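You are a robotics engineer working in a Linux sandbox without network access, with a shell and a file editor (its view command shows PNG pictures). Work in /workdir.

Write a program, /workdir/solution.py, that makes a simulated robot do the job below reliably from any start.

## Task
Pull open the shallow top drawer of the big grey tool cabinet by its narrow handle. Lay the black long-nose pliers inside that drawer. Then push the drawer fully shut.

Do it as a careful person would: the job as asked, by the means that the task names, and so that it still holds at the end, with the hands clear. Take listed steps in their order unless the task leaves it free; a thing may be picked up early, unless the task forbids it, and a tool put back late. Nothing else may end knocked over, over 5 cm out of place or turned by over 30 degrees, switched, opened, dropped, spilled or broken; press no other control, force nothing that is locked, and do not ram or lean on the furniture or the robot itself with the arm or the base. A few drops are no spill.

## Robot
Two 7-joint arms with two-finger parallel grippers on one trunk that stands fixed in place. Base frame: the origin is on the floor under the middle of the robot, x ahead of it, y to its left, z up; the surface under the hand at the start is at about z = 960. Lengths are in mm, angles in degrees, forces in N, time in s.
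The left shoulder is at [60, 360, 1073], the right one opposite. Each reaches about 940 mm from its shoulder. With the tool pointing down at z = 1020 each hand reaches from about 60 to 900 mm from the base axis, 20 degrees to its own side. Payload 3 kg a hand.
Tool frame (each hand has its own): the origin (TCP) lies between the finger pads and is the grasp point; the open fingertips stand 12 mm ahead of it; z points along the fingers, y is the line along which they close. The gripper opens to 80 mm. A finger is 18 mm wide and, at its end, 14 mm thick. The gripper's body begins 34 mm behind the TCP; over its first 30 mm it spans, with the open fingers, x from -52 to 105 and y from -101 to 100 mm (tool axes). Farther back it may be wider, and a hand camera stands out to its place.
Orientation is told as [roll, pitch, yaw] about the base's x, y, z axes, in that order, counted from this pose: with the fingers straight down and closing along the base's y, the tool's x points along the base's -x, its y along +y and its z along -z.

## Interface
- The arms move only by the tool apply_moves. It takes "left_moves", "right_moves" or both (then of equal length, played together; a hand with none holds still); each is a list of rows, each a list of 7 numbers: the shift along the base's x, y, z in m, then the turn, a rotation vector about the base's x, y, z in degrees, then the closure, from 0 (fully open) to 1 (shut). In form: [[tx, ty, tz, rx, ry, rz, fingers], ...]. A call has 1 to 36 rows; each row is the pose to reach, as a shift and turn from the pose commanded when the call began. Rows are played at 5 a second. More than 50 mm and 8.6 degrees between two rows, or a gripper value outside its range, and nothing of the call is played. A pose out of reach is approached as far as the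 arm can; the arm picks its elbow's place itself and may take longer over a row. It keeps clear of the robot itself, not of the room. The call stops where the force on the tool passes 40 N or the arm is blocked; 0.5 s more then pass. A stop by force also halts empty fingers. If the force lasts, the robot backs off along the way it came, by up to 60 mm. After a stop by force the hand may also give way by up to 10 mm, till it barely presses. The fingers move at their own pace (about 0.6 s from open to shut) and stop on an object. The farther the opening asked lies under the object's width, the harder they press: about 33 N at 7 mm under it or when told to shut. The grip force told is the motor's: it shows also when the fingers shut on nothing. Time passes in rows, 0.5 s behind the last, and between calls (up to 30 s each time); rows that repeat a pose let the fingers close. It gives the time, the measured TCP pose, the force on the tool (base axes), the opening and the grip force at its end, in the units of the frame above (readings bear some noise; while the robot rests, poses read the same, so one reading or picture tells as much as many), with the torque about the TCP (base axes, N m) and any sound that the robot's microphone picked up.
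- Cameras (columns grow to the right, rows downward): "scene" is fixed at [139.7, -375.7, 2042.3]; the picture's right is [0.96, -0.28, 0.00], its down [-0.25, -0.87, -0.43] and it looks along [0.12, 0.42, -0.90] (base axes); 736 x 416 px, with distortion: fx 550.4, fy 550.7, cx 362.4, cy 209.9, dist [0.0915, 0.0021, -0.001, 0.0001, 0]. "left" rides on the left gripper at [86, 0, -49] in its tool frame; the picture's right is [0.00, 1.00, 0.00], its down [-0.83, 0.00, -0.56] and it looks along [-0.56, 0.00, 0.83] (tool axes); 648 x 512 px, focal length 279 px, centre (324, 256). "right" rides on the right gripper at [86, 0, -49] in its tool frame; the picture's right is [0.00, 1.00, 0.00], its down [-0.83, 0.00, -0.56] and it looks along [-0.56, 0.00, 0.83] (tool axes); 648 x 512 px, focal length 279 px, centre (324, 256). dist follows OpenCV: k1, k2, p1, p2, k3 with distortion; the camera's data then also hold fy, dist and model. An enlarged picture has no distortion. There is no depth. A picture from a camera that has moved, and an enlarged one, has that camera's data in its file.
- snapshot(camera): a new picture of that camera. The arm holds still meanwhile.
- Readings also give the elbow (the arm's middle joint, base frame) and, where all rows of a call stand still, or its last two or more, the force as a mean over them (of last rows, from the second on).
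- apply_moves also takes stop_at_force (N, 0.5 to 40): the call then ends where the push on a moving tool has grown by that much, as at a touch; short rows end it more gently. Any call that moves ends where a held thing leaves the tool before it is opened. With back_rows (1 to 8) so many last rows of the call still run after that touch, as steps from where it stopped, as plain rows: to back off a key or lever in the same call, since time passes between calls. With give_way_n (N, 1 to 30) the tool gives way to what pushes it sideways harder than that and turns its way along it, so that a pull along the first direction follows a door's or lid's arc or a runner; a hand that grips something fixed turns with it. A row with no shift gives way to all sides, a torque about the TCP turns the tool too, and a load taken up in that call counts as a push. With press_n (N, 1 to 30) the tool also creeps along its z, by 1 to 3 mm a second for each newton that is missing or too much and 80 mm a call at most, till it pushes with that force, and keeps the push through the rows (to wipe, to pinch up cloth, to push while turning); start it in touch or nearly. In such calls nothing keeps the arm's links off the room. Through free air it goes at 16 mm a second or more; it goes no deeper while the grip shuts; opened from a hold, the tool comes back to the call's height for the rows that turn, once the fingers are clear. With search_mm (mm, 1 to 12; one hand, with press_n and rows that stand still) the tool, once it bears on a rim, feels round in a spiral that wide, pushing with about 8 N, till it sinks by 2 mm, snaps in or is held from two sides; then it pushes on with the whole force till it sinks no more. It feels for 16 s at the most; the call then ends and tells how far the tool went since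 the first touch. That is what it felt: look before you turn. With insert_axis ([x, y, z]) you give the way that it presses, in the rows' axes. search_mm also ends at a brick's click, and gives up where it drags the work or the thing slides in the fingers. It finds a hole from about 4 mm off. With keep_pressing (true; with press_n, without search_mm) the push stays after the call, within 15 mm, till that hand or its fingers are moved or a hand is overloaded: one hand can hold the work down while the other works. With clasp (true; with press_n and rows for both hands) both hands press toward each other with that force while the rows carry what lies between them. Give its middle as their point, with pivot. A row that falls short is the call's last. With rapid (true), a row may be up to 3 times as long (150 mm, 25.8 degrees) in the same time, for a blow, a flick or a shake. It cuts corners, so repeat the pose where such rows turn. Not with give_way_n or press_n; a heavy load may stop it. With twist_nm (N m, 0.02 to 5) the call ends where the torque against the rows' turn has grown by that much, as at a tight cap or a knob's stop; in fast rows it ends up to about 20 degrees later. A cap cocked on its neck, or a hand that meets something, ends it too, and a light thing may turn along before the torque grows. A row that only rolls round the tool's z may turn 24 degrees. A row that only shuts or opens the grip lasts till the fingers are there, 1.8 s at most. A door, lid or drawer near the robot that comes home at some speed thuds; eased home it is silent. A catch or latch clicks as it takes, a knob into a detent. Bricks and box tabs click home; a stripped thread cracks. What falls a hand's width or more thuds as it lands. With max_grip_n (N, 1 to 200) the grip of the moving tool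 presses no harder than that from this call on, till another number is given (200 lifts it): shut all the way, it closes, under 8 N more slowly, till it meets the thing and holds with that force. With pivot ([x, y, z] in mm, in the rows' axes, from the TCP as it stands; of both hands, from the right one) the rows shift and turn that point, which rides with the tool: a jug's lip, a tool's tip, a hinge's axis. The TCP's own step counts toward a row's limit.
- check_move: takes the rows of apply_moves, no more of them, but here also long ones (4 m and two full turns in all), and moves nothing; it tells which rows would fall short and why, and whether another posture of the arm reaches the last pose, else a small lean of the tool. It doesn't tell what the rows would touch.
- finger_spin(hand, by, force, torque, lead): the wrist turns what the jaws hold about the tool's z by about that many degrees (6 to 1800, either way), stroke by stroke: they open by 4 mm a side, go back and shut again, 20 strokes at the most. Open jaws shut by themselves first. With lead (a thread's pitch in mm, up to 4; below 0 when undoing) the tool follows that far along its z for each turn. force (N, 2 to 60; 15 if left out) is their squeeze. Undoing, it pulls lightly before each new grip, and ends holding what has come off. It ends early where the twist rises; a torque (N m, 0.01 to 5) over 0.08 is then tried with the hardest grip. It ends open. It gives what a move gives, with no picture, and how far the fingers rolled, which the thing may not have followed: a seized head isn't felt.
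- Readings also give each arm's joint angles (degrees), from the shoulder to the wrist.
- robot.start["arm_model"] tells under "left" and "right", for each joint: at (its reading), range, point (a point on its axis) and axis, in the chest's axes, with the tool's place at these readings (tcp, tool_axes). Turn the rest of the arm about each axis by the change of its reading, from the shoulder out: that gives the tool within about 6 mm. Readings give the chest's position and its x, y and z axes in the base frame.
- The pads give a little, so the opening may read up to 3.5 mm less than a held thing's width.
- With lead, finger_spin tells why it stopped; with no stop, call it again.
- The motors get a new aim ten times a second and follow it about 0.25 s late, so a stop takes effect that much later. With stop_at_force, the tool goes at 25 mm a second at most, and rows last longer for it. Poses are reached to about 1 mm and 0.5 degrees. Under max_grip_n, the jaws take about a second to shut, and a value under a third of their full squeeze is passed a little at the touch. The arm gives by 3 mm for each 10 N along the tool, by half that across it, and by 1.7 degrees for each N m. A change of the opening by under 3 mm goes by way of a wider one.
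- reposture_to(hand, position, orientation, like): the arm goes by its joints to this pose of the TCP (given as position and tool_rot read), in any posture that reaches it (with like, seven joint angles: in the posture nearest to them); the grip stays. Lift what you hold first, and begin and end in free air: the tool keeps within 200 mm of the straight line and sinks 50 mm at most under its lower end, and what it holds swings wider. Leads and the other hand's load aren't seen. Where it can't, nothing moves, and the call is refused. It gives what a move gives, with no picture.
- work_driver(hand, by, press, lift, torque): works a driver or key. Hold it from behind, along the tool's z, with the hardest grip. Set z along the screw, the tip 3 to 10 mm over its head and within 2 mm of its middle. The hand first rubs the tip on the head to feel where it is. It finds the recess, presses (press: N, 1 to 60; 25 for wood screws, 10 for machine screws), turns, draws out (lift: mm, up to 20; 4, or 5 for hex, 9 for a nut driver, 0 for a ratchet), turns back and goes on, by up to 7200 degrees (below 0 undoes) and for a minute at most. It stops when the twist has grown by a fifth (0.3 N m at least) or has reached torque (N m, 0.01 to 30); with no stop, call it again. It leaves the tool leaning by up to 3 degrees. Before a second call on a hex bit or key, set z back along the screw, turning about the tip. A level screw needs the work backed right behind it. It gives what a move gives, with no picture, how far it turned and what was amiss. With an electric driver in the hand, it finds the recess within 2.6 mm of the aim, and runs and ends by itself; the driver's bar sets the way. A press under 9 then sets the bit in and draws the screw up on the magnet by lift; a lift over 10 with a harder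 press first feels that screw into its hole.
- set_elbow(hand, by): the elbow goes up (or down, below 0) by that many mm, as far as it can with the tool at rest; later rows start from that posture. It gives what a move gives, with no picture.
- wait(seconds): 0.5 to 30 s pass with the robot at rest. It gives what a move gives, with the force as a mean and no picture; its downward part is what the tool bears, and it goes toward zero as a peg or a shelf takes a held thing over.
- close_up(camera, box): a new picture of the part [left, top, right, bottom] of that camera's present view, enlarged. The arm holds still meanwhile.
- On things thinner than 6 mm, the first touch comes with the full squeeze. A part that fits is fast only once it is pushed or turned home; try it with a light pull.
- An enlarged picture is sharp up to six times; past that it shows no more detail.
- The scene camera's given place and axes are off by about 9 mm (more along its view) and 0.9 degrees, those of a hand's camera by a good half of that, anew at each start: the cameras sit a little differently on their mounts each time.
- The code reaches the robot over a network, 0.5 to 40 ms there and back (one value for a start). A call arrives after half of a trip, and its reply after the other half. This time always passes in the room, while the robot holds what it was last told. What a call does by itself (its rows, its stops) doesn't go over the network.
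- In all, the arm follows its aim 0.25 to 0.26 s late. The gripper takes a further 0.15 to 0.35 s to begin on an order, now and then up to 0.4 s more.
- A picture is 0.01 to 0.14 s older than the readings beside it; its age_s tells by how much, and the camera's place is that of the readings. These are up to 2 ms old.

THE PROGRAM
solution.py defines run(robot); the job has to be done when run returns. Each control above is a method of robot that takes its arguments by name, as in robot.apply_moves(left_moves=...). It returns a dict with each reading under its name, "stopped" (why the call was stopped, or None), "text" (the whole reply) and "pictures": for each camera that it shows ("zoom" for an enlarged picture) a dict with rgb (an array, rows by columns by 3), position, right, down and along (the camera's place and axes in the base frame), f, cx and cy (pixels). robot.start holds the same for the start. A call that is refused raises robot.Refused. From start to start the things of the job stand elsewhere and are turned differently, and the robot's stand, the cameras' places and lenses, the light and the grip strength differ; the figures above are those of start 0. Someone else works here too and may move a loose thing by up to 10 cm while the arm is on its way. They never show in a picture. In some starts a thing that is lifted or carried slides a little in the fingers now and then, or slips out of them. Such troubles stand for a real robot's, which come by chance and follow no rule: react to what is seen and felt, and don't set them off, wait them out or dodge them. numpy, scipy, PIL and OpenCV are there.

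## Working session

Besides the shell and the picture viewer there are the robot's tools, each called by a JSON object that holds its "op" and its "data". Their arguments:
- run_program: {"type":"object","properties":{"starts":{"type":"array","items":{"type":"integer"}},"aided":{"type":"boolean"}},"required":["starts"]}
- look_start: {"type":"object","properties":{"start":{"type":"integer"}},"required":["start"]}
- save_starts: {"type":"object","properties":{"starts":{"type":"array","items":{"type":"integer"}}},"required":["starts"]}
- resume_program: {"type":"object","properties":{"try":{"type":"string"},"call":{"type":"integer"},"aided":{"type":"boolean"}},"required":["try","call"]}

Start 0 reads:
time: 0.0
left_position: [501.6, 200.8, 1174.2]
left_tool_rot: [0.0, 0.0, 0.0]
left_wrist_force: [-0.3, 0.6, 0.6]
left_torque: [0.03, 0.01, -0.03]
left_finger_gap: 79.9
left_finger_force: 0.1
left_joint angles: [9.8, -16.8, 8.9, 121.3, 2.6, 75.3, 17.6]
left_elbow: [46.1, 349.7, 1400.8]
right_position: [597.7, -337.5, 1152.9]
right_tool_rot: [0.0, 0.0, 0.0]
right_wrist_force: [0.6, 0.0, 0.2]
right_torque: [-0.02, -0.01, 0.0]
right_finger_gap: 80.0
right_finger_force: 0.1
right_joint angles: [2.6, -4.3, -0.2, 111.4, 0.0, 72.8, 2.5]
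right_elbow: [120.0, -357.3, 1390.2]
chest position: [-0.1, -0.0, 1073.2]
chest axes: [[1.0, -0.0002, 0.0], [0.0002, 1.0, 0.0], [0.0, 0.0, 1.0]]
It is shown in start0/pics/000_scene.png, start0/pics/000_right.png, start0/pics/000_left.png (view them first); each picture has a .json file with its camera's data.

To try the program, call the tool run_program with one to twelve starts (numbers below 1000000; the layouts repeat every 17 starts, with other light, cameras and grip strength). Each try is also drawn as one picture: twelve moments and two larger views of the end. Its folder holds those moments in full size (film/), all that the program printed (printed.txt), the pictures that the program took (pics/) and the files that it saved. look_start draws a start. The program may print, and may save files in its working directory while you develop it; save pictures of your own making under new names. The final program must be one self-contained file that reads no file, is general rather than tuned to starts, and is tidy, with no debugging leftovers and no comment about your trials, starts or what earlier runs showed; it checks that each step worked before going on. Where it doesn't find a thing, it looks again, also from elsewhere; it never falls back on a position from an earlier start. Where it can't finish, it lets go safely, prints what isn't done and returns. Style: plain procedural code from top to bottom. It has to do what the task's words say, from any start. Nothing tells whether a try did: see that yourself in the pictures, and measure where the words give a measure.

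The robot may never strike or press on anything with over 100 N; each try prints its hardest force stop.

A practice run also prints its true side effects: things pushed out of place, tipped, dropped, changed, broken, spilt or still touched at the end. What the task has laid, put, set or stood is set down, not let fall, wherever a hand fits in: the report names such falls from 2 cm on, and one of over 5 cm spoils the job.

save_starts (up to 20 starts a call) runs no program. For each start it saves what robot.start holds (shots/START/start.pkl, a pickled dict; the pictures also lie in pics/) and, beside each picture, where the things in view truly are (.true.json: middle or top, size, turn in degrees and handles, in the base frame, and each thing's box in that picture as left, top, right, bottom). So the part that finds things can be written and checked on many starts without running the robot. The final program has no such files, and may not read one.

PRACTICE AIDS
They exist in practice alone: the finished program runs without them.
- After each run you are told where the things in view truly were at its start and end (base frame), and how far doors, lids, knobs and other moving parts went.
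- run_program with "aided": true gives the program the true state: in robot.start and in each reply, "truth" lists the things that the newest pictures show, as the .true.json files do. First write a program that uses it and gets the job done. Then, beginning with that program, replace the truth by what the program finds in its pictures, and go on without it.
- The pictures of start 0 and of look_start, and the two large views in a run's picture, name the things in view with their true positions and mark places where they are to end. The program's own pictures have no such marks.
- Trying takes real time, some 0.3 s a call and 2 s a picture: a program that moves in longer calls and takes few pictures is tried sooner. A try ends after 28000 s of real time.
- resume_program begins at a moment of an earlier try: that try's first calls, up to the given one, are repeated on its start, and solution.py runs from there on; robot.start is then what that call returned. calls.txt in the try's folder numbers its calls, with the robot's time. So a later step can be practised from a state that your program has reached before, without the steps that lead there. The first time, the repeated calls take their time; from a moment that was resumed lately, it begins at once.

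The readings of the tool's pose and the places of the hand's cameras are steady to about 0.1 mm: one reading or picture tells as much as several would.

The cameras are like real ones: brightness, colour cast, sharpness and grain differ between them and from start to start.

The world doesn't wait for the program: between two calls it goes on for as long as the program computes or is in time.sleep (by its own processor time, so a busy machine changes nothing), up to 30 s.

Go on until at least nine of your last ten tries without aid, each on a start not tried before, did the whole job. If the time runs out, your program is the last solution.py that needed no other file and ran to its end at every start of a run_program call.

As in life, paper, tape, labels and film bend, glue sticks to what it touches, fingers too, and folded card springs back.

```bash
cd /workdir; ls -laR . | head -50; cat start0/pics/*.json; nproc; python3 -V; pip list 2>/dev/null
```

```text
.:
total 16
drwxr-xr-x  4 agent agent 4096 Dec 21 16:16 .
drwxr-xr-x 22 root  root  4096 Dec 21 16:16 ..
drwxr-xr-x  2 agent agent 4096 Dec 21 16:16 pics
drwxr-xr-x  3 agent agent 4096 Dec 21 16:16 start0

./pics:
total 8
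drwxr-xr-x 2 agent agent 4096 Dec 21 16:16 .
drwxr-xr-x 4 agent agent 4096 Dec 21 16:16 ..

./start0:
total 12
drwxr-xr-x 3 agent agent 4096 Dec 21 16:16 .
drwxr-xr-x 4 agent agent 4096 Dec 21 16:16 ..
drwxr-xr-x 2 agent agent 4096 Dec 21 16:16 pics

./start0/pics:
total 1136
drwxr-xr-x 2 agent agent   4096 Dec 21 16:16 .
drwxr-xr-x 3 agent agent   4096 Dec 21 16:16 ..
-rw-r--r-- 1 agent agent    195 Jan  1  1970 000_left.json
-rw-r--r-- 1 agent agent 396091 Jan  1  1970 000_left.png
-rw-r--r-- 1 agent agent    193 Jan  1  1970 000_right.json
-rw-r--r-- 1 agent agent 358495 Jan  1  1970 000_right.png
-rw-r--r-- 1 agent agent    274 Jan  1  1970 000_scene.json
-rw-r--r-- 1 agent agent 384542 Jan  1  1970 000_scene.png
{"position": [416.3, 200.8, 1222.6], "right": [0.0019, 1.0, -0.0005], "down": [0.8262, -0.0012, 0.5635], "along": [0.5635, -0.0015, -0.8262], "f": 278.9, "cx": 324.0, "cy": 256.0, "age_s": 0.036}{"position": [512.2, -338.3, 1201.4], "right": [0.0021, 1.0, -0.0008], "down": [0.826, -0.0012, 0.5637], "along": [0.5637, -0.002, -0.826], "f": 278.9, "cx": 324.0, "cy": 256.0, "age_s": 0.038}{"position": [139.7, -375.7, 2042.3], "right": [0.9597, -0.2811, 0.0], "down": [-0.2534, -0.8652, -0.4326], "along": [0.1216, 0.4152, -0.9016], "f": 550.4, "cx": 362.4, "cy": 209.9, "fy": 550.7, "dist": [0.0915, 0.0021, -0.001, 0.0001, 0], "model": "radial", "age_s": 0.114}2
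Python 3.13.15
```

View /workdir/start0/pics/000_scene.png

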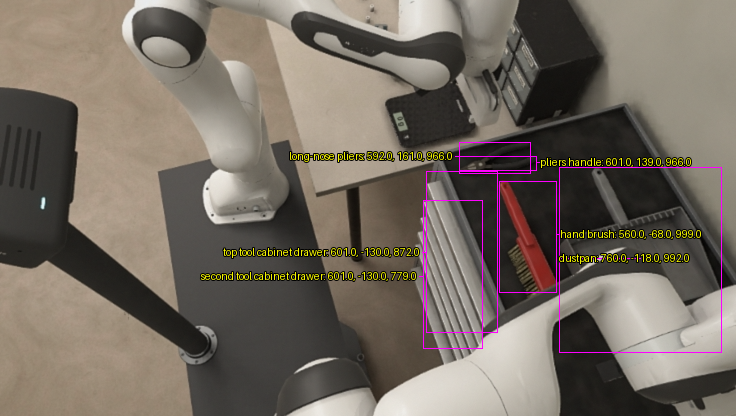

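View /workdir/start0/pics/000_left.png

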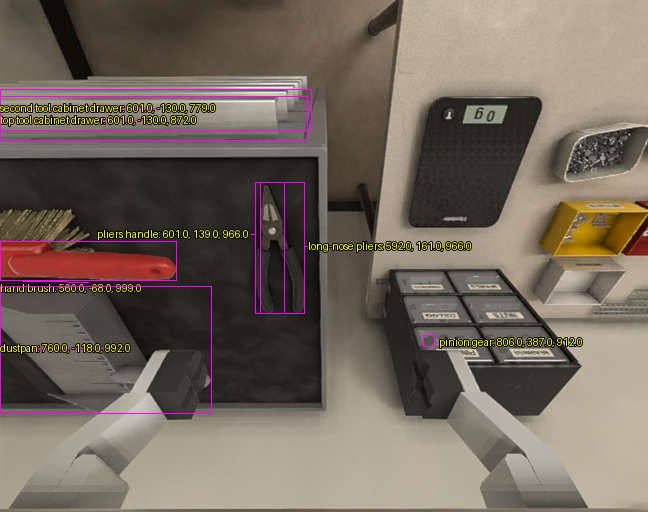

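View /workdir/start0/pics/000_right.png

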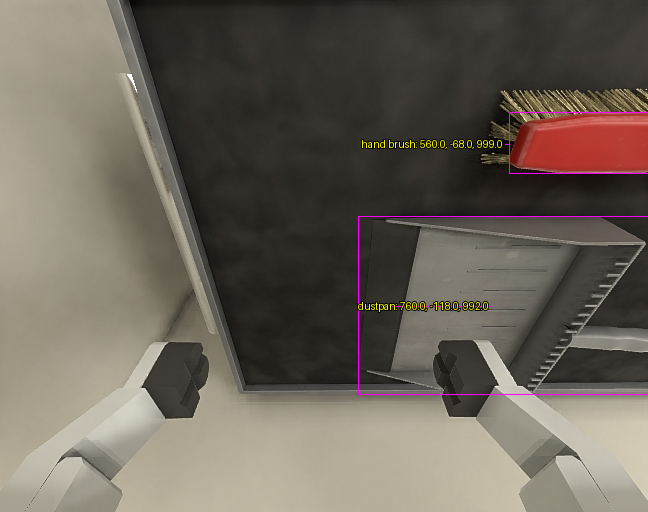

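{"op": "save_starts", "data": {"starts": [0,1,2,3,4,5,6,7,8,9,10,11,12,13,14,15,16]}}

```text
shots/0: start.pkl, pics/000_scene.true.json, pics/000_right.true.json, pics/000_left.true.json
shots/1: start.pkl, pics/000_scene.true.json, pics/000_right.true.json, pics/000_left.true.json
shots/2: start.pkl, pics/000_scene.true.json, pics/000_right.true.json, pics/000_left.true.json
shots/3: start.pkl, pics/000_scene.true.json, pics/000_right.true.json, pics/000_left.true.json
shots/4: start.pkl, pics/000_scene.true.json, pics/000_right.true.json, pics/000_left.true.json
shots/5: start.pkl, pics/000_scene.true.json, pics/000_right.true.json, pics/000_left.true.json
shots/6: start.pkl, pics/000_scene.true.json, pics/000_right.true.json, pics/000_left.true.json
shots/7: start.pkl, pics/000_scene.true.json, pics/000_right.true.json, pics/000_left.true.json
shots/8: start.pkl, pics/000_scene.true.json, pics/000_right.true.json, pics/000_left.true.json
shots/9: start.pkl, pics/000_scene.true.json, pics/000_right.true.json, pics/000_left.true.json
shots/10: start.pkl, pics/000_scene.true.json, pics/000_right.true.json, pics/000_left.true.json
shots/11: start.pkl, pics/000_scene.true.json, pics/000_right.true.json, pics/000_left.true.json
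shots/12: start.pkl, pics/000_scene.true.json, pics/000_right.true.json, pics/000_left.true.json
shots/13: start.pkl, pics/000_scene.true.json, pics/000_right.true.json, pics/000_left.true.json
shots/14: start.pkl, pics/000_scene.true.json, pics/000_right.true.json, pics/000_left.true.json
shots/15: start.pkl, pics/000_scene.true.json, pics/000_right.true.json, pics/000_left.true.json
shots/16: start.pkl, pics/000_scene.true.json, pics/000_right.true.json, pics/000_left.true.json
```

```bash
cd /workdir; ls shots/0 shots/0/pics; cat shots/0/pics/*.true.json; python3 -c "
import pickle,pprint
d=pickle.load(open('shots/0/start.pkl','rb'))
for k,v in d.items():
    if k!='pictures': print(k, v)
for k,v in d['pictures'].items(): print(k,{a:(b if a!='rgb' else b.shape) for a,b in v.items()})
import cv2,scipy,numpy;print(cv2.__version__,scipy.__version__,numpy.__version__)
"
```

```text
shots/0:
pics
start.pkl

shots/0/pics:
000_left.json
000_left.png
000_left.true.json
000_right.json
000_right.png
000_right.true.json
000_scene.json
000_scene.png
000_scene.true.json
{"time_s": 0.0, "things": [{"name": "top tool cabinet drawer", "centre": [601.0, -130.0, 872.0], "handles": [[438.0, -130.0, 912.0]], "moves": "slides", "axis": [-1.0, 0.0, 0.0], "now": 0.0, "shut_open": [0.0, 375.0], "box": [0, 96, 307, 140]}, {"name": "long-nose pliers", "centre": [592.0, 161.0, 966.0], "size": [175.0, 41.0, 13.0], "yaw": -180.0, "tilt": 0, "foot_top_z": [959.0, 973.0], "box": [260, 182, 304, 313]}, {"name": "pliers handle", "centre": [601.0, 139.0, 966.0], "moves": "turns", "axis": [-0.01, 0.0, -1.0], "pivot": [554.0, 152.0, 960.0], "now": -0.0, "shut_open": [0.0, 30.0], "box": [255, 182, 284, 313]}, {"name": "hand brush", "centre": [560.0, -68.0, 999.0], "size": [284.0, 36.0, 78.0], "yaw": -90.0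, "tilt": 0, "foot_top_z": [960.0, 1038.0], "handles": [[560.0, 16.0, 1023.0]], "box": [0, 241, 176, 280]}, {"name": "dustpan", "centre": [760.0, -118.0, 992.0], "size": [343.0, 245.0, 64.0], "yaw": -90.0, "tilt": 0, "foot_top_z": [960.0, 1024.0], "handles": [[760.0, 0.0, 1009.0]], "box": [0, 286, 211, 413]}, {"name": "second tool cabinet drawer", "centre": [601.0, -130.0, 779.0], "handles": [[438.0, -130.0, 819.0]], "moves": "slides", "axis": [-1.0, 0.0, 0.0], "now": 0.0, "shut_open": [0.0, 375.0], "box": [0, 89, 311, 130]}, {"name": "pinion gear", "centre": [806.0, 387.0, 912.0], "size": [18.0, 18.0, 12.0], "yaw": 83.0, "tilt": 0, "foot_top_z": [906.0, 918.0], "box": [423, 335, 435, 346]}]}{"time_s": 0.0, "things": [{"name": "top tool cabinet drawer", "centre": [601.0, -130.0, 872.0], "handles": [[438.0, -130.0, 912.0]], "moves": "slides", "axis": [-1.0, 0.0, 0.0], "now": 0.0, "shut_open": [0.0, 375.0]}, {"name": "long-nose pliers", "centre": [592.0, 161.0, 966.0], "size": [175.0, 41.0, 13.0], "yaw": -180.0, "tilt": 0, "foot_top_z": [959.0, 973.0]}, {"name": "pliers handle", "centre": [601.0, 139.0, 966.0], "moves": "turns", "axis": [-0.01, 0.0, -1.0], "pivot": [554.0, 152.0, 960.0], "now": -0.0, "shut_open": [0.0, 30.0]}, {"name": "hand brush", "centre": [560.0, -68.0, 999.0], "size": [284.0, 36.0, 78.0], "yaw": -90.0, "tilt": 0, "foot_top_z": [960.0, 1038.0], "handles": [[560.0, 16.0, 1023.0]], "box": [509, 112, 648, 173]}, {"name": "dustpan", "centre": [760.0, -118.0, 992.0], "size": [343.0, 245.0, 64.0], "yaw": -90.0, "tilt": 0, "foot_top_z": [960.0, 1024.0], "handles": [[760.0, 0.0, 1009.0]], "box": [358, 216, 648, 394]}, {"name": "second tool cabinet drawer", "centre": [601.0, -130.0, 779.0], "handles": [[438.0, -130.0, 819.0]], "moves": "slides", "axis": [-1.0,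 0.0, 0.0], "now": 0.0, "shut_open": [0.0, 375.0]}, {"name": "pinion gear", "centre": [806.0, 387.0, 912.0], "size": [18.0, 18.0, 12.0], "yaw": 83.0, "tilt": 0, "foot_top_z": [906.0, 918.0]}]}{"time_s": 0.0, "things": [{"name": "top tool cabinet drawer", "centre": [601.0, -130.0, 872.0], "handles": [[438.0, -130.0, 912.0]], "moves": "slides", "axis": [-1.0, 0.0, 0.0], "now": 0.0, "shut_open": [0.0, 375.0], "box": [426, 171, 497, 332]}, {"name": "long-nose pliers", "centre": [592.0, 161.0, 966.0], "size": [175.0, 41.0, 13.0], "yaw": -180.0, "tilt": 0, "foot_top_z": [959.0, 973.0], "box": [459, 142, 530, 173]}, {"name": "pliers handle", "centre": [601.0, 139.0, 966.0], "moves": "turns", "axis": [-0.01, 0.0, -1.0], "pivot": [554.0, 152.0, 960.0], "now": -0.0, "shut_open": [0.0, 30.0], "box": [459, 156, 536, 170]}, {"name": "hand brush", "centre": [560.0, -68.0, 999.0], "size": [284.0, 36.0, 78.0], "yaw": -90.0, "tilt": 0, "foot_top_z": [960.0, 1038.0], "handles": [[560.0, 16.0, 1023.0]], "box": [499, 181, 556, 292]}, {"name": "dustpan", "centre": [760.0, -118.0, 992.0], "size": [343.0, 245.0, 64.0], "yaw": -90.0, "tilt": 0, "foot_top_z": [960.0, 1024.0], "handles": [[760.0, 0.0, 1009.0]], "box": [559, 167, 721, 352]}, {"name": "second tool cabinet drawer", "centre": [601.0, -130.0, 779.0], "handles": [[438.0, -130.0, 819.0]], "moves": "slides", "axis": [-1.0, 0.0, 0.0], "now": 0.0, "shut_open": [0.0, 375.0], "box": [423, 200, 482, 348]}, {"name": "pinion gear", "centre": [806.0, 387.0, 912.0], "size": [18.0, 18.0, 12.0], "yaw": 83.0, "tilt": 0, "foot_top_z": [906.0, 918.0]}]}stopped None
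text time: 0.0
left_position: [501.6, 200.8, 1174.2]
left_tool_rot: [0.0, 0.0, 0.0]
left_wrist_force: [-0.3, 0.6, 0.6]
left_torque: [0.03, 0.01, -0.03]
left_finger_gap: 79.9
left_finger_force: 0.1
left_joint angles: [9.8, -16.8, 8.9, 121.3, 2.6, 75.3, 17.6]
left_elbow: [46.1, 349.7, 1400.8]
right_position: [597.7, -337.5, 1152.9]
right_tool_rot: [0.0, 0.0, 0.0]
right_wrist_force: [0.6, 0.0, 0.2]
right_torque: [-0.02, -0.01, 0.0]
right_finger_gap: 80.0
right_finger_force: 0.1
right_joint angles: [2.6, -4.3, -0.2, 111.4, 0.0, 72.8, 2.5]
right_elbow: [120.0, -357.3, 1390.2]
chest position: [-0.1, -0.0, 1073.2]
chest axes: [[1.0, -0.0002, 0.0], [0.0002, 1.0, 0.0], [0.0, 0.0, 1.0]]
time 0.0
left_position [501.6, 200.8, 1174.2]
left_tool_rot [0.0, 0.0, 0.0]
left_wrist_force [-0.3, 0.6, 0.6]
left_torque [0.03, 0.01, -0.03]
left_finger_gap 79.9
left_finger_force 0.1
left_joint angles [9.8, -16.8, 8.9, 121.3, 2.6, 75.3, 17.6]
left_elbow [46.1, 349.7, 1400.8]
right_position [597.7, -337.5, 1152.9]
right_tool_rot [0.0, 0.0, 0.0]
right_wrist_force [0.6, 0.0, 0.2]
right_torque [-0.02, -0.01, 0.0]
right_finger_gap 80.0
right_finger_force 0.1
right_joint angles [2.6, -4.3, -0.2, 111.4, 0.0, 72.8, 2.5]
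right_elbow [120.0, -357.3, 1390.2]
chest position [-0.1, -0.0, 1073.2]
chest axes [[1.0, -0.0002, 0.0], [0.0002, 1.0, 0.0], [0.0, 0.0, 1.0]]
arm_model {'left': {'at': [9.77, -16.79, 8.86, 121.35, 2.63, 75.27, 17.57], 'range': [[-164.0, 164.0], [-99.0, 99.0], [-164.0, 164.0], [6.0, 174.0], [-164.0, 164.0], [-33.0, 179.0], [-209.0, 119.0]], 'point': [[60.0, 360.0, 0.0], [60.0, 360.0, 0.0], [-30.0, 375.5, 302.5], [44.8, 349.7, 326.1], [417.6, 227.6, 308.1], [417.6, 227.6, 308.1], [501.5, 201.0, 201.2]], 'axis': [[0.0, 0.0, -1.0], [0.1697, 0.9855, 0.0], [0.2847, -0.049, -0.9573], [0.3129, 0.9487, 0.0445], [-0.9219, 0.2922, 0.2542], [0.3021, 0.9533, 0.0001], [-0.0001, -0.0001, 1.0]], 'slides': [False, False, False, False, False, False, False], 'tcp': [501.5, 201.0, 101.2], 'tool_axes': [[-1.0, 0.0003, -0.0001], [0.0003, 1.0, 0.0001], [0.0001, 0.0001, -1.0]]}, 'right': {'at': [2.6, -4.29, -0.16, 111.44, -0.01, 72.85, 2.46], 'range': [[-164.0, 164.0], [-99.0, 99.0], [-164.0, 164.0], [6.0, 174.0], [-164.0, 164.0], [-33.0, 179.0], [-209.0, 119.0]], 'point': [[60.0, -360.0, 0.0], [60.0, -360.0, 0.0], [36.4, -361.1, 315.1], [118.6, -357.6, 321.3], [509.5, -340.9, 286.9], [509.5, -340.9, 286.9], [597.4, -337.2, 179.9]], 'axis': [[0.0, 0.0, 1.0], [-0.0453, 0.999, 0.0], [-0.0746, -0.0034, 0.9972], [-0.0425, 0.9991, 0.0002], [0.9547, 0.0407, -0.2949], [-0.0426, 0.9991, 0.0], [0.0, 0.0, -1.0]], 'slides': [False, False, False, False, False, False, False], 'tcp': [597.4, -337.2, 79.9], 'tool_axes': [[-1.0, 0.0002, 0.0], [0.0002, 1.0, 0.0], [0.0, 0.0, -1.0]]}}
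scene {'position': array([ 139.7, -375.7, 2042.3]), 'right': array([ 0.9597, -0.2811,  0.    ]), 'down': array([-0.2534, -0.8652, -0.4326]), 'along': array([ 0.1216,  0.4152, -0.9016]), 'f': 550.4, 'cx': 362.4, 'cy': 209.9, 'fy': 550.7, 'dist': array([ 0.0915,  0.0021, -0.001 ,  0.0001,  0.    ]), 'model': 'radial', 'age_s': 0.114, 'rgb': (416, 736, 3)}
right {'position': array([ 512.2, -338.3, 1201.4]), 'right': array([ 2.1e-03,  1.0e+00, -8.0e-04]), 'down': array([ 0.826 , -0.0012,  0.5637]), 'along': array([ 0.5637, -0.002 , -0.826 ]), 'f': 278.9, 'cx': 324.0, 'cy': 256.0, 'age_s': 0.038, 'rgb': (512, 648, 3)}
left {'position': array([ 416.3,  200.8, 1222.6]), 'right': array([ 1.9e-03,  1.0e+00, -5.0e-04]), 'down': array([ 0.8262, -0.0012,  0.5635]), 'along': array([ 0.5635, -0.0015, -0.8262]), 'f': 278.9, 'cx': 324.0, 'cy': 256.0, 'age_s': 0.036, 'rgb': (512, 648, 3)}
4.12.0 1.16.1 2.3.5
```

```bash
cd /workdir; cat > mont.py <<'E'
import pickle,json,cv2,numpy as np,sys
for i in range(17):
    d=pickle.load(open(f'shots/{i}/start.pkl','rb'))
    t=json.load(open(f'shots/{i}/pics/000_scene.true.json'))['things']
    print(i,d['left_position'],d['right_position'],d['chest position'],d['pictures']['scene']['position'],d['left_tool_rot'],d['right_tool_rot'])
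    for x in t:
        print('    ',{k:v for k,v in x.items() if k not in('box','moves','now')})
for g in range(0,17,3):
    rows=[]
    for i in range(g,min(g+3,17)):
        d=pickle.load(open(f'shots/{i}/start.pkl','rb'))
        r=[]
        for c in ('scene','left','right'):
            im=d['pictures'][c]['rgb'][:,:,::-1]
            im=cv2.resize(im,(int(im.shape[1]*440/im.shape[0]),440))
            r.append(im)
        r=np.hstack(r).copy(); cv2.putText(r,str(i),(5,30),0,1,(0,255,255),2); rows.append(r)
    w=max(r.shape[1] for r in rows)
    cv2.imwrite(f'pics/m{g}.png',np.vstack([np.pad(r,((0,0),(0,w-r.shape[1]),(0,0))) for r in rows]))
E
python3 mont.py
```

```text
0 [501.6, 200.8, 1174.2] [597.7, -337.5, 1152.9] [-0.1, -0.0, 1073.2] [ 139.7 -375.7 2042.3] [0.0, 0.0, 0.0] [0.0, 0.0, 0.0]
     {'name': 'top tool cabinet drawer', 'centre': [601.0, -130.0, 872.0], 'handles': [[438.0, -130.0, 912.0]], 'axis': [-1.0, 0.0, 0.0], 'shut_open': [0.0, 375.0]}
     {'name': 'long-nose pliers', 'centre': [592.0, 161.0, 966.0], 'size': [175.0, 41.0, 13.0], 'yaw': -180.0, 'tilt': 0, 'foot_top_z': [959.0, 973.0]}
     {'name': 'pliers handle', 'centre': [601.0, 139.0, 966.0], 'axis': [-0.01, 0.0, -1.0], 'pivot': [554.0, 152.0, 960.0], 'shut_open': [0.0, 30.0]}
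     {'name': 'hand brush', 'centre': [560.0, -68.0, 999.0], 'size': [284.0, 36.0, 78.0], 'yaw': -90.0, 'tilt': 0, 'foot_top_z': [960.0, 1038.0], 'handles': [[560.0, 16.0, 1023.0]]}
     {'name': 'dustpan', 'centre': [760.0, -118.0, 992.0], 'size': [343.0, 245.0, 64.0], 'yaw': -90.0, 'tilt': 0, 'foot_top_z': [960.0, 1024.0], 'handles': [[760.0, 0.0, 1009.0]]}
     {'name': 'second tool cabinet drawer', 'centre': [601.0, -130.0, 779.0], 'handles': [[438.0, -130.0, 819.0]], 'axis': [-1.0, 0.0, 0.0], 'shut_open': [0.0, 375.0]}
     {'name': 'pinion gear', 'centre': [806.0, 387.0, 912.0], 'size': [18.0, 18.0, 12.0], 'yaw': 83.0, 'tilt': 0, 'foot_top_z': [906.0, 918.0]}
1 [547.4, 167.5, 1251.7] [579.2, -234.9, 1194.6] [0.1, 0.0, 1073.0] [-4.0000e-01 -2.2330e+02  2.0148e+03] [0.0, 0.0, 0.0] [0.0, 0.0, 0.0]
     {'name': 'top tool cabinet drawer', 'centre': [601.0, -130.0, 872.0], 'handles': [[438.0, -130.0, 912.0]], 'axis': [-1.0, 0.0, 0.0], 'shut_open': [0.0, 375.0]}
     {'name': 'long-nose pliers', 'centre': [734.0, 67.0, 966.0], 'size': [175.0, 41.0, 13.0], 'yaw': 157.0, 'tilt': 0, 'foot_top_z': [959.0, 973.0]}
     {'name': 'hand brush', 'centre': [560.0, -224.0, 999.0], 'size': [284.0, 36.0, 78.0], 'yaw': -90.0, 'tilt': 0, 'foot_top_z': [960.0, 1038.0], 'handles': [[560.0, -140.0, 1023.0]]}
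     {'name': 'dustpan', 'centre': [760.0, -274.0, 992.0], 'size': [343.0, 245.0, 64.0], 'yaw': -90.0, 'tilt': 0, 'foot_top_z': [960.0, 1024.0], 'handles': [[760.0, -156.0, 1009.0]]}
     {'name': 'pliers handle', 'centre': [734.0, 43.0, 966.0], 'axis': [-0.01, 0.0, -1.0], 'pivot': [696.0, 74.0, 960.0], 'shut_open': [0.0, 30.0]}
     {'name': 'second tool cabinet drawer', 'centre': [601.0, -130.0, 779.0], 'handles': [[438.0, -130.0, 819.0]], 'axis': [-1.0, 0.0, 0.0], 'shut_open': [0.0, 375.0]}
2 [331.0, -55.3, 1165.8] [395.8, -559.2, 1255.0] [0.1, -0.1, 1072.9] [ 776.6 -287.  2097.7] [-0.1, 0.0, -0.1] [0.0, 0.0, 0.0]
     {'name': 'top tool cabinet drawer', 'centre': [751.0, -480.0, 872.0], 'handles': [[588.0, -480.0, 912.0]], 'axis': [-1.0, 0.0, 0.0], 'shut_open': [0.0, 375.0]}
     {'name': 'long-nose pliers', 'centre': [916.0, -246.0, 966.0], 'size': [175.0, 41.0, 13.0], 'yaw': 170.0, 'tilt': 0, 'foot_top_z': [959.0, 973.0]}
     {'name': 'hand brush', 'centre': [710.0, -588.0, 999.0], 'size': [284.0, 36.0, 78.0], 'yaw': -90.0, 'tilt': 0, 'foot_top_z': [960.0, 1038.0], 'handles': [[710.0, -504.0, 1023.0]]}
3 [624.9, 244.6, 1183.1] [590.1, -325.3, 1156.8] [-0.1, 0.0, 1073.1] [  43.1  804.1 1387.8] [0.0, 0.0, 0.0] [0.0, 0.0, 0.0]
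     {'name': 'top tool cabinet drawer', 'centre': [701.0, -130.0, 872.0], 'handles': [[538.0, -130.0, 912.0]], 'axis': [-1.0, 0.0, 0.0], 'shut_open': [0.0, 375.0]}
     {'name': 'long-nose pliers', 'centre': [820.0, 166.0, 966.0], 'size': [175.0, 41.0, 13.0], 'yaw': 9.0, 'tilt': 0, 'foot_top_z': [959.0, 973.0]}
     {'name': 'hand brush', 'centre': [660.0, -65.0, 999.0], 'size': [284.0, 36.0, 78.0], 'yaw': -90.0, 'tilt': 0, 'foot_top_z': [960.0, 1038.0], 'handles': [[660.0, 19.0, 1023.0]]}
     {'name': 'pliers handle', 'centre': [808.0, 187.0, 966.0], 'axis': [0.01, 0.0, -1.0], 'pivot': [856.0, 181.0, 960.0], 'shut_open': [0.0, 30.0]}
     {'name': 'dustpan', 'centre': [860.0, -115.0, 992.0], 'size': [343.0, 245.0, 64.0], 'yaw': -90.0, 'tilt': 0, 'foot_top_z': [960.0, 1024.0], 'handles': [[860.0, 3.0, 1009.0]]}
     {'name': 'pinion gear', 'centre': [906.0, 387.0, 912.0], 'size': [18.0, 18.0, 12.0], 'yaw': 83.0, 'tilt': 0, 'foot_top_z': [906.0, 918.0]}
     {'name': 'pinion gear', 'centre': [903.0, 412.0, 912.0], 'size': [18.0, 18.0, 12.0], 'yaw': -9.0, 'tilt': 0, 'foot_top_z': [906.0, 918.0]}
     {'name': 'pinion gear', 'centre': [933.0, 383.0, 912.0], 'size': [18.0, 18.0, 12.0], 'yaw': -37.0, 'tilt': 0, 'foot_top_z': [906.0, 918.0]}
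     {'name': 'pinion gear', 'centre': [908.0, 443.0, 912.0], 'size': [18.0, 18.0, 12.0], 'yaw': 115.0, 'tilt': 0, 'foot_top_z': [906.0, 918.0]}
     {'name': 'second tool cabinet drawer', 'centre': [701.0, -130.0, 779.0], 'handles': [[538.0, -130.0, 819.0]], 'axis': [-1.0, 0.0, 0.0], 'shut_open': [0.0, 375.0]}
     {'name': 'pinion gear', 'centre': [937.0, 413.0, 912.0], 'size': [18.0, 18.0, 12.0], 'yaw': -113.0, 'tilt': 0, 'foot_top_z': [906.0, 918.0]}
     {'name': 'top right small parts cabinet drawer', 'centre': [950.0, 413.0, 925.0], 'handles': [[872.0, 413.0, 941.0]], 'axis': [-1.0, 0.0, 0.0], 'shut_open': [0.0, 117.0]}
4 [488.9, 233.2, 1210.0] [640.2, -208.4, 1183.5] [0.0, -0.2, 1072.9] [ 672.7  -62.  2100.5] [0.0, 0.0, 0.0] [0.0, 0.0, 0.0]
     {'name': 'top tool cabinet drawer', 'centre': [751.0, -80.0, 872.0], 'handles': [[588.0, -80.0, 912.0]], 'axis': [-1.0, 0.0, 0.0], 'shut_open': [0.0, 375.0]}
     {'name': 'long-nose pliers', 'centre': [950.0, 165.0, 966.0], 'size': [175.0, 41.0, 13.0], 'yaw': -169.0, 'tilt': 0, 'foot_top_z': [959.0, 973.0]}
     {'name': 'hand brush', 'centre': [710.0, -173.0, 999.0], 'size': [284.0, 36.0, 78.0], 'yaw': -90.0, 'tilt': 0, 'foot_top_z': [960.0, 1038.0], 'handles': [[710.0, -89.0, 1023.0]]}
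     {'name': 'dustpan', 'centre': [910.0, -223.0, 992.0], 'size': [343.0, 245.0, 64.0], 'yaw': -90.0, 'tilt': 0, 'foot_top_z': [960.0, 1024.0], 'handles': [[910.0, -105.0, 1009.0]]}
     {'name': 'second tool cabinet drawer', 'centre': [751.0, -80.0, 779.0], 'handles': [[588.0, -80.0, 819.0]], 'axis': [-1.0, 0.0, 0.0], 'shut_open': [0.0, 375.0]}
5 [548.5, 152.4, 1200.2] [504.1, -335.4, 1150.2] [0.1, -0.0, 1072.8] [ 606.9  -72.8 2102.6] [0.0, 0.0, 0.0] [0.0, 0.0, 0.0]
     {'name': 'top tool cabinet drawer', 'centre': [701.0, -180.0, 872.0], 'handles': [[538.0, -180.0, 912.0]], 'axis': [-1.0, 0.0, 0.0], 'shut_open': [0.0, 375.0]}
     {'name': 'long-nose pliers', 'centre': [706.0, 113.0, 966.0], 'size': [175.0, 41.0, 13.0], 'yaw': 174.0, 'tilt': 0, 'foot_top_z': [959.0, 973.0]}
     {'name': 'pliers handle', 'centre': [713.0, 90.0, 966.0], 'axis': [-0.01, 0.0, -1.0], 'pivot': [668.0, 108.0, 960.0], 'shut_open': [0.0, 30.0]}
     {'name': 'hand brush', 'centre': [660.0, -88.0, 999.0], 'size': [284.0, 36.0, 78.0], 'yaw': -90.0, 'tilt': 0, 'foot_top_z': [960.0, 1038.0], 'handles': [[660.0, -3.0, 1023.0]]}
     {'name': 'dustpan', 'centre': [860.0, -138.0, 992.0], 'size': [343.0, 245.0, 64.0], 'yaw': -90.0, 'tilt': 0, 'foot_top_z': [960.0, 1024.0], 'handles': [[860.0, -19.0, 1009.0]]}
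     {'name': 'second tool cabinet drawer', 'centre': [701.0, -180.0, 779.0], 'handles': [[538.0, -180.0, 819.0]], 'axis': [-1.0, 0.0, 0.0], 'shut_open': [0.0, 375.0]}
6 [614.6, 190.5, 1176.6] [517.4, -387.8, 1181.0] [0.1, -0.1, 1072.9] [ 153.7 -244.3 2034.4] [0.0, 0.0, 0.0] [0.0, 0.0, 0.0]
     {'name': 'top tool cabinet drawer', 'centre': [751.0, -180.0, 872.0], 'handles': [[588.0, -180.0, 912.0]], 'axis': [-1.0, 0.0, 0.0], 'shut_open': [0.0, 375.0]}
     {'name': 'long-nose pliers', 'centre': [744.0, -6.0, 966.0], 'size': [175.0, 41.0, 13.0], 'yaw': -173.0, 'tilt': 0, 'foot_top_z': [959.0, 973.0]}
     {'name': 'hand brush', 'centre': [710.0, -244.0, 999.0], 'size': [284.0, 36.0, 78.0], 'yaw': -90.0, 'tilt': 0, 'foot_top_z': [960.0, 1038.0], 'handles': [[710.0, -159.0, 1023.0]]}
     {'name': 'pliers handle', 'centre': [756.0, -27.0, 966.0], 'axis': [-0.01, 0.0, -1.0], 'pivot': [708.0, -20.0, 960.0], 'shut_open': [0.0, 30.0]}
     {'name': 'parts scale tare button', 'centre': [624.0, 345.0, 759.0], 'handles': [[624.0, 345.0, 761.0]], 'axis': [0.0, 0.0, -1.0], 'shut_open': [0.0, 2.0]}
     {'name': 'dustpan', 'centre': [910.0, -294.0, 992.0], 'size': [343.0, 245.0, 64.0], 'yaw': -90.0, 'tilt': 0, 'foot_top_z': [960.0, 1024.0], 'handles': [[910.0, -175.0, 1009.0]]}
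7 [517.1, 106.1, 1190.8] [479.6, -286.0, 1155.5] [0.0, 0.1, 1073.1] [ 150.4  -15.  2034.8] [0.0, 0.0, 0.0] [0.0, 0.0, 0.0]
     {'name': 'top tool cabinet drawer', 'centre': [701.0, -180.0, 872.0], 'handles': [[538.0, -180.0, 912.0]], 'axis': [-1.0, 0.0, 0.0], 'shut_open': [0.0, 375.0]}
     {'name': 'long-nose pliers', 'centre': [804.0, 106.0, 966.0], 'size': [175.0, 41.0, 13.0], 'yaw': 14.0, 'tilt': 0, 'foot_top_z': [959.0, 973.0]}
     {'name': 'hand brush', 'centre': [660.0, -80.0, 999.0], 'size': [284.0, 36.0, 78.0], 'yaw': -90.0, 'tilt': 0, 'foot_top_z': [960.0, 1038.0], 'handles': [[660.0, 5.0, 1023.0]]}
     {'name': 'pliers handle', 'centre': [789.0, 125.0, 966.0], 'axis': [0.01, 0.0, -1.0], 'pivot': [838.0, 124.0, 960.0], 'shut_open': [0.0, 30.0]}
     {'name': 'dustpan', 'centre': [860.0, -130.0, 992.0], 'size': [343.0, 245.0, 64.0], 'yaw': -90.0, 'tilt': 0, 'foot_top_z': [960.0, 1024.0], 'handles': [[860.0, -11.0, 1009.0]]}
     {'name': 'second tool cabinet drawer', 'centre': [701.0, -180.0, 779.0], 'handles': [[538.0, -180.0, 819.0]], 'axis': [-1.0, 0.0, 0.0], 'shut_open': [0.0, 375.0]}
8 [519.3, 194.7, 1221.1] [595.3, -225.2, 1200.5] [-0.0, -0.0, 1073.0] [ 558.8   61.6 2083.1] [0.0, 0.0, 0.0] [0.0, 0.0, 0.0]
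     {'name': 'top tool cabinet drawer', 'centre': [601.0, -130.0, 872.0], 'handles': [[438.0, -130.0, 912.0]], 'axis': [-1.0, 0.0, 0.0], 'shut_open': [0.0, 375.0]}
     {'name': 'long-nose pliers', 'centre': [703.0, 104.0, 966.0], 'size': [175.0, 41.0, 13.0], 'yaw': 147.0, 'tilt': 0, 'foot_top_z': [959.0, 973.0]}
     {'name': 'hand brush', 'centre': [560.0, -164.0, 999.0], 'size': [284.0, 36.0, 78.0], 'yaw': -90.0, 'tilt': 0, 'foot_top_z': [960.0, 1038.0], 'handles': [[560.0, -80.0, 1023.0]]}
     {'name': 'dustpan', 'centre': [760.0, -214.0, 992.0], 'size': [343.0, 245.0, 64.0], 'yaw': -90.0, 'tilt': 0, 'foot_top_z': [960.0, 1024.0], 'handles': [[760.0, -96.0, 1009.0]]}
     {'name': 'pliers handle', 'centre': [698.0, 80.0, 966.0], 'axis': [-0.01, 0.0, -1.0], 'pivot': [666.0, 117.0, 960.0], 'shut_open': [0.0, 30.0]}
     {'name': 'second tool cabinet drawer', 'centre': [601.0, -130.0, 779.0], 'handles': [[438.0, -130.0, 819.0]], 'axis': [-1.0, 0.0, 0.0], 'shut_open': [0.0, 375.0]}
9 [550.5, 266.0, 1231.8] [474.0, -205.0, 1151.1] [0.2, 0.0, 1072.9] [ 730.7  -70.2 2114.6] [0.0, 0.0, 0.0] [0.0, 0.0, 0.0]
     {'name': 'top tool cabinet drawer', 'centre': [751.0, -130.0, 872.0], 'handles': [[588.0, -130.0, 912.0]], 'axis': [-1.0, 0.0, 0.0], 'shut_open': [0.0, 375.0]}
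     {'name': 'long-nose pliers', 'centre': [788.0, 111.0, 966.0], 'size': [175.0, 41.0, 13.0], 'yaw': -147.0, 'tilt': 0, 'foot_top_z': [959.0, 973.0]}
     {'name': 'hand brush', 'centre': [710.0, -140.0, 999.0], 'size': [284.0, 36.0, 78.0], 'yaw': -90.0, 'tilt': 0, 'foot_top_z': [960.0, 1038.0], 'handles': [[710.0, -55.0, 1023.0]]}
     {'name': 'pliers handle', 'centre': [807.0, 98.0, 966.0], 'axis': [-0.01, 0.0, -1.0], 'pivot': [761.0, 83.0, 960.0], 'shut_open': [0.0, 30.0]}
10 [505.9, 108.4, 1196.6] [561.3, -340.4, 1231.3] [0.1, 0.1, 1073.1] [ 603.9 -112.4 2102.2] [0.0, 0.0, 0.0] [0.0, 0.0, 0.0]
     {'name': 'top tool cabinet drawer', 'centre': [701.0, -180.0, 872.0], 'handles': [[538.0, -180.0, 912.0]], 'axis': [-1.0, 0.0, 0.0], 'shut_open': [0.0, 375.0]}
     {'name': 'long-nose pliers', 'centre': [771.0, 74.0, 966.0], 'size': [175.0, 41.0, 13.0], 'yaw': 35.0, 'tilt': 0, 'foot_top_z': [959.0, 973.0]}
     {'name': 'hand brush', 'centre': [660.0, -227.0, 999.0], 'size': [284.0, 36.0, 78.0], 'yaw': -90.0, 'tilt': 0, 'foot_top_z': [960.0, 1038.0], 'handles': [[660.0, -142.0, 1023.0]]}
     {'name': 'pliers handle', 'centre': [751.0, 87.0, 966.0], 'axis': [0.01, 0.0, -1.0], 'pivot': [797.0, 103.0, 960.0], 'shut_open': [0.0, 30.0]}
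     {'name': 'dustpan', 'centre': [860.0, -277.0, 992.0], 'size': [343.0, 245.0, 64.0], 'yaw': -90.0, 'tilt': 0, 'foot_top_z': [960.0, 1024.0], 'handles': [[860.0, -158.0, 1009.0]]}
11 [529.0, 150.4, 1179.8] [562.4, -317.1, 1172.6] [0.1, -0.0, 1073.1] [ 863.5 -177.5 2040. ] [0.0, 0.0, 0.0] [0.0, 0.0, 0.0]
     {'name': 'top tool cabinet drawer', 'centre': [701.0, -130.0, 872.0], 'handles': [[538.0, -130.0, 912.0]], 'axis': [-1.0, 0.0, 0.0], 'shut_open': [0.0, 375.0]}
     {'name': 'long-nose pliers', 'centre': [681.0, 59.0, 966.0], 'size': [175.0, 41.0, 13.0], 'yaw': 74.0, 'tilt': 0, 'foot_top_z': [959.0, 973.0]}
     {'name': 'hand brush', 'centre': [660.0, -212.0, 999.0], 'size': [284.0, 36.0, 78.0], 'yaw': -90.0, 'tilt': 0, 'foot_top_z': [960.0, 1038.0], 'handles': [[660.0, -127.0, 1023.0]]}
     {'name': 'pliers handle', 'centre': [658.0, 57.0, 966.0], 'axis': [0.0, 0.01, -1.0], 'pivot': [683.0, 98.0, 960.0], 'shut_open': [0.0, 30.0]}
     {'name': 'dustpan', 'centre': [860.0, -262.0, 992.0], 'size': [343.0, 245.0, 64.0], 'yaw': -90.0, 'tilt': 0, 'foot_top_z': [960.0, 1024.0], 'handles': [[860.0, -143.0, 1009.0]]}
12 [543.6, 205.8, 1173.9] [552.1, -264.3, 1149.6] [-0.1, -0.0, 1073.0] [ 205.   869.  1287.7] [0.0, 0.0, 0.0] [0.0, 0.0, 0.0]
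     {'name': 'top tool cabinet drawer', 'centre': [701.0, -130.0, 872.0], 'handles': [[538.0, -130.0, 912.0]], 'axis': [-1.0, 0.0, 0.0], 'shut_open': [0.0, 375.0]}
     {'name': 'long-nose pliers', 'centre': [821.0, 121.0, 966.0], 'size': [175.0, 41.0, 13.0], 'yaw': -4.0, 'tilt': 0, 'foot_top_z': [959.0, 973.0]}
     {'name': 'hand brush', 'centre': [660.0, -129.0, 999.0], 'size': [284.0, 36.0, 78.0], 'yaw': -90.0, 'tilt': 0, 'foot_top_z': [960.0, 1038.0], 'handles': [[660.0, -44.0, 1023.0]]}
     {'name': 'pliers handle', 'centre': [813.0, 144.0, 966.0], 'axis': [0.01, 0.0, -1.0], 'pivot': [859.0, 128.0, 960.0], 'shut_open': [0.0, 30.0]}
     {'name': 'dustpan', 'centre': [860.0, -179.0, 992.0], 'size': [343.0, 245.0, 64.0], 'yaw': -90.0, 'tilt': 0, 'foot_top_z': [960.0, 1024.0], 'handles': [[860.0, -60.0, 1009.0]]}
     {'name': 'second tool cabinet drawer', 'centre': [701.0, -130.0, 779.0], 'handles': [[538.0, -130.0, 819.0]], 'axis': [-1.0, 0.0, 0.0], 'shut_open': [0.0, 375.0]}
13 [501.4, 179.4, 1152.2] [470.3, -273.7, 1248.0] [-0.2, -0.2, 1073.1] [ 629.   -39.9 2100.7] [0.0, 0.0, 0.0] [0.0, 0.0, 0.0]
     {'name': 'top tool cabinet drawer', 'centre': [701.0, -130.0, 872.0], 'handles': [[538.0, -130.0, 912.0]], 'axis': [-1.0, 0.0, 0.0], 'shut_open': [0.0, 375.0]}
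     {'name': 'long-nose pliers', 'centre': [767.0, 110.0, 966.0], 'size': [175.0, 41.0, 13.0], 'yaw': 63.0, 'tilt': 0, 'foot_top_z': [959.0, 973.0]}
     {'name': 'hand brush', 'centre': [660.0, -202.0, 999.0], 'size': [284.0, 36.0, 78.0], 'yaw': -90.0, 'tilt': 0, 'foot_top_z': [960.0, 1038.0], 'handles': [[660.0, -117.0, 1023.0]]}
     {'name': 'pliers handle', 'centre': [743.0, 112.0, 966.0], 'axis': [0.0, 0.01, -1.0], 'pivot': [776.0, 148.0, 960.0], 'shut_open': [0.0, 30.0]}
14 [589.2, 109.7, 1170.2] [535.4, -375.7, 1208.7] [-0.2, 0.1, 1072.8] [ 439.3 -317.5 2086.7] [0.0, 0.0, 0.0] [0.0, 0.0, 0.0]
     {'name': 'top tool cabinet drawer', 'centre': [751.0, -180.0, 872.0], 'handles': [[588.0, -180.0, 912.0]], 'axis': [-1.0, 0.0, 0.0], 'shut_open': [0.0, 375.0]}
     {'name': 'long-nose pliers', 'centre': [716.0, 75.0, 966.0], 'size': [175.0, 41.0, 13.0], 'yaw': -178.0, 'tilt': 0, 'foot_top_z': [959.0, 973.0]}
     {'name': 'pliers handle', 'centre': [725.0, 53.0, 966.0], 'axis': [-0.01, 0.0, -1.0], 'pivot': [678.0, 65.0, 960.0], 'shut_open': [0.0, 30.0]}
     {'name': 'hand brush', 'centre': [710.0, -190.0, 999.0], 'size': [284.0, 36.0, 78.0], 'yaw': -90.0, 'tilt': 0, 'foot_top_z': [960.0, 1038.0], 'handles': [[710.0, -105.0, 1023.0]]}
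15 [493.2, 173.2, 1211.3] [571.8, -320.4, 1166.2] [-0.0, 0.1, 1072.8] [ 717.4  -49.8 2070.9] [0.0, 0.0, 0.0] [0.0, 0.0, 0.0]
     {'name': 'top tool cabinet drawer', 'centre': [651.0, -130.0, 872.0], 'handles': [[488.0, -130.0, 912.0]], 'axis': [-1.0, 0.0, 0.0], 'shut_open': [0.0, 375.0]}
     {'name': 'long-nose pliers', 'centre': [689.0, 154.0, 966.0], 'size': [175.0, 41.0, 13.0], 'yaw': -4.0, 'tilt': 0, 'foot_top_z': [959.0, 973.0]}
     {'name': 'hand brush', 'centre': [610.0, -63.0, 999.0], 'size': [284.0, 36.0, 78.0], 'yaw': -90.0, 'tilt': 0, 'foot_top_z': [960.0, 1038.0], 'handles': [[610.0, 22.0, 1023.0]]}
     {'name': 'pliers handle', 'centre': [681.0, 177.0, 966.0], 'axis': [0.01, 0.0, -1.0], 'pivot': [727.0, 160.0, 960.0], 'shut_open': [0.0, 30.0]}
     {'name': 'dustpan', 'centre': [810.0, -113.0, 992.0], 'size': [343.0, 245.0, 64.0], 'yaw': -90.0, 'tilt': 0, 'foot_top_z': [960.0, 1024.0], 'handles': [[810.0, 6.0, 1009.0]]}
     {'name': 'second tool cabinet drawer', 'centre': [651.0, -130.0, 779.0], 'handles': [[488.0, -130.0, 819.0]], 'axis': [-1.0, 0.0, 0.0], 'shut_open': [0.0, 375.0]}
16 [560.0, 215.1, 1224.8] [630.5, -272.3, 1186.7] [-0.1, 0.1, 1073.0] [ 947.7 -126.  2040.4] [0.0, 0.0, 0.0] [0.0, 0.0, 0.0]
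     {'name': 'top tool cabinet drawer', 'centre': [751.0, -130.0, 872.0], 'handles': [[588.0, -130.0, 912.0]], 'axis': [-1.0, 0.0, 0.0], 'shut_open': [0.0, 375.0]}
     {'name': 'long-nose pliers', 'centre': [732.0, 104.0, 966.0], 'size': [175.0, 41.0, 13.0], 'yaw': 22.0, 'tilt': 0, 'foot_top_z': [959.0, 973.0]}
     {'name': 'hand brush', 'centre': [710.0, -139.0, 999.0], 'size': [284.0, 36.0, 78.0], 'yaw': -90.0, 'tilt': 0, 'foot_top_z': [960.0, 1038.0], 'handles': [[710.0, -55.0, 1023.0]]}
     {'name': 'pliers handle', 'centre': [716.0, 121.0, 966.0], 'axis': [0.01, 0.0, -1.0], 'pivot': [764.0, 126.0, 960.0], 'shut_open': [0.0, 30.0]}
     {'name': 'dustpan', 'centre': [910.0, -189.0, 992.0], 'size': [343.0, 245.0, 64.0], 'yaw': -90.0, 'tilt': 0, 'foot_top_z': [960.0, 1024.0], 'handles': [[910.0, -71.0, 1009.0]]}
     {'name': 'second tool cabinet drawer', 'centre': [751.0, -130.0, 779.0], 'handles': [[588.0, -130.0, 819.0]], 'axis': [-1.0, 0.0, 0.0], 'shut_open': [0.0, 375.0]}
```

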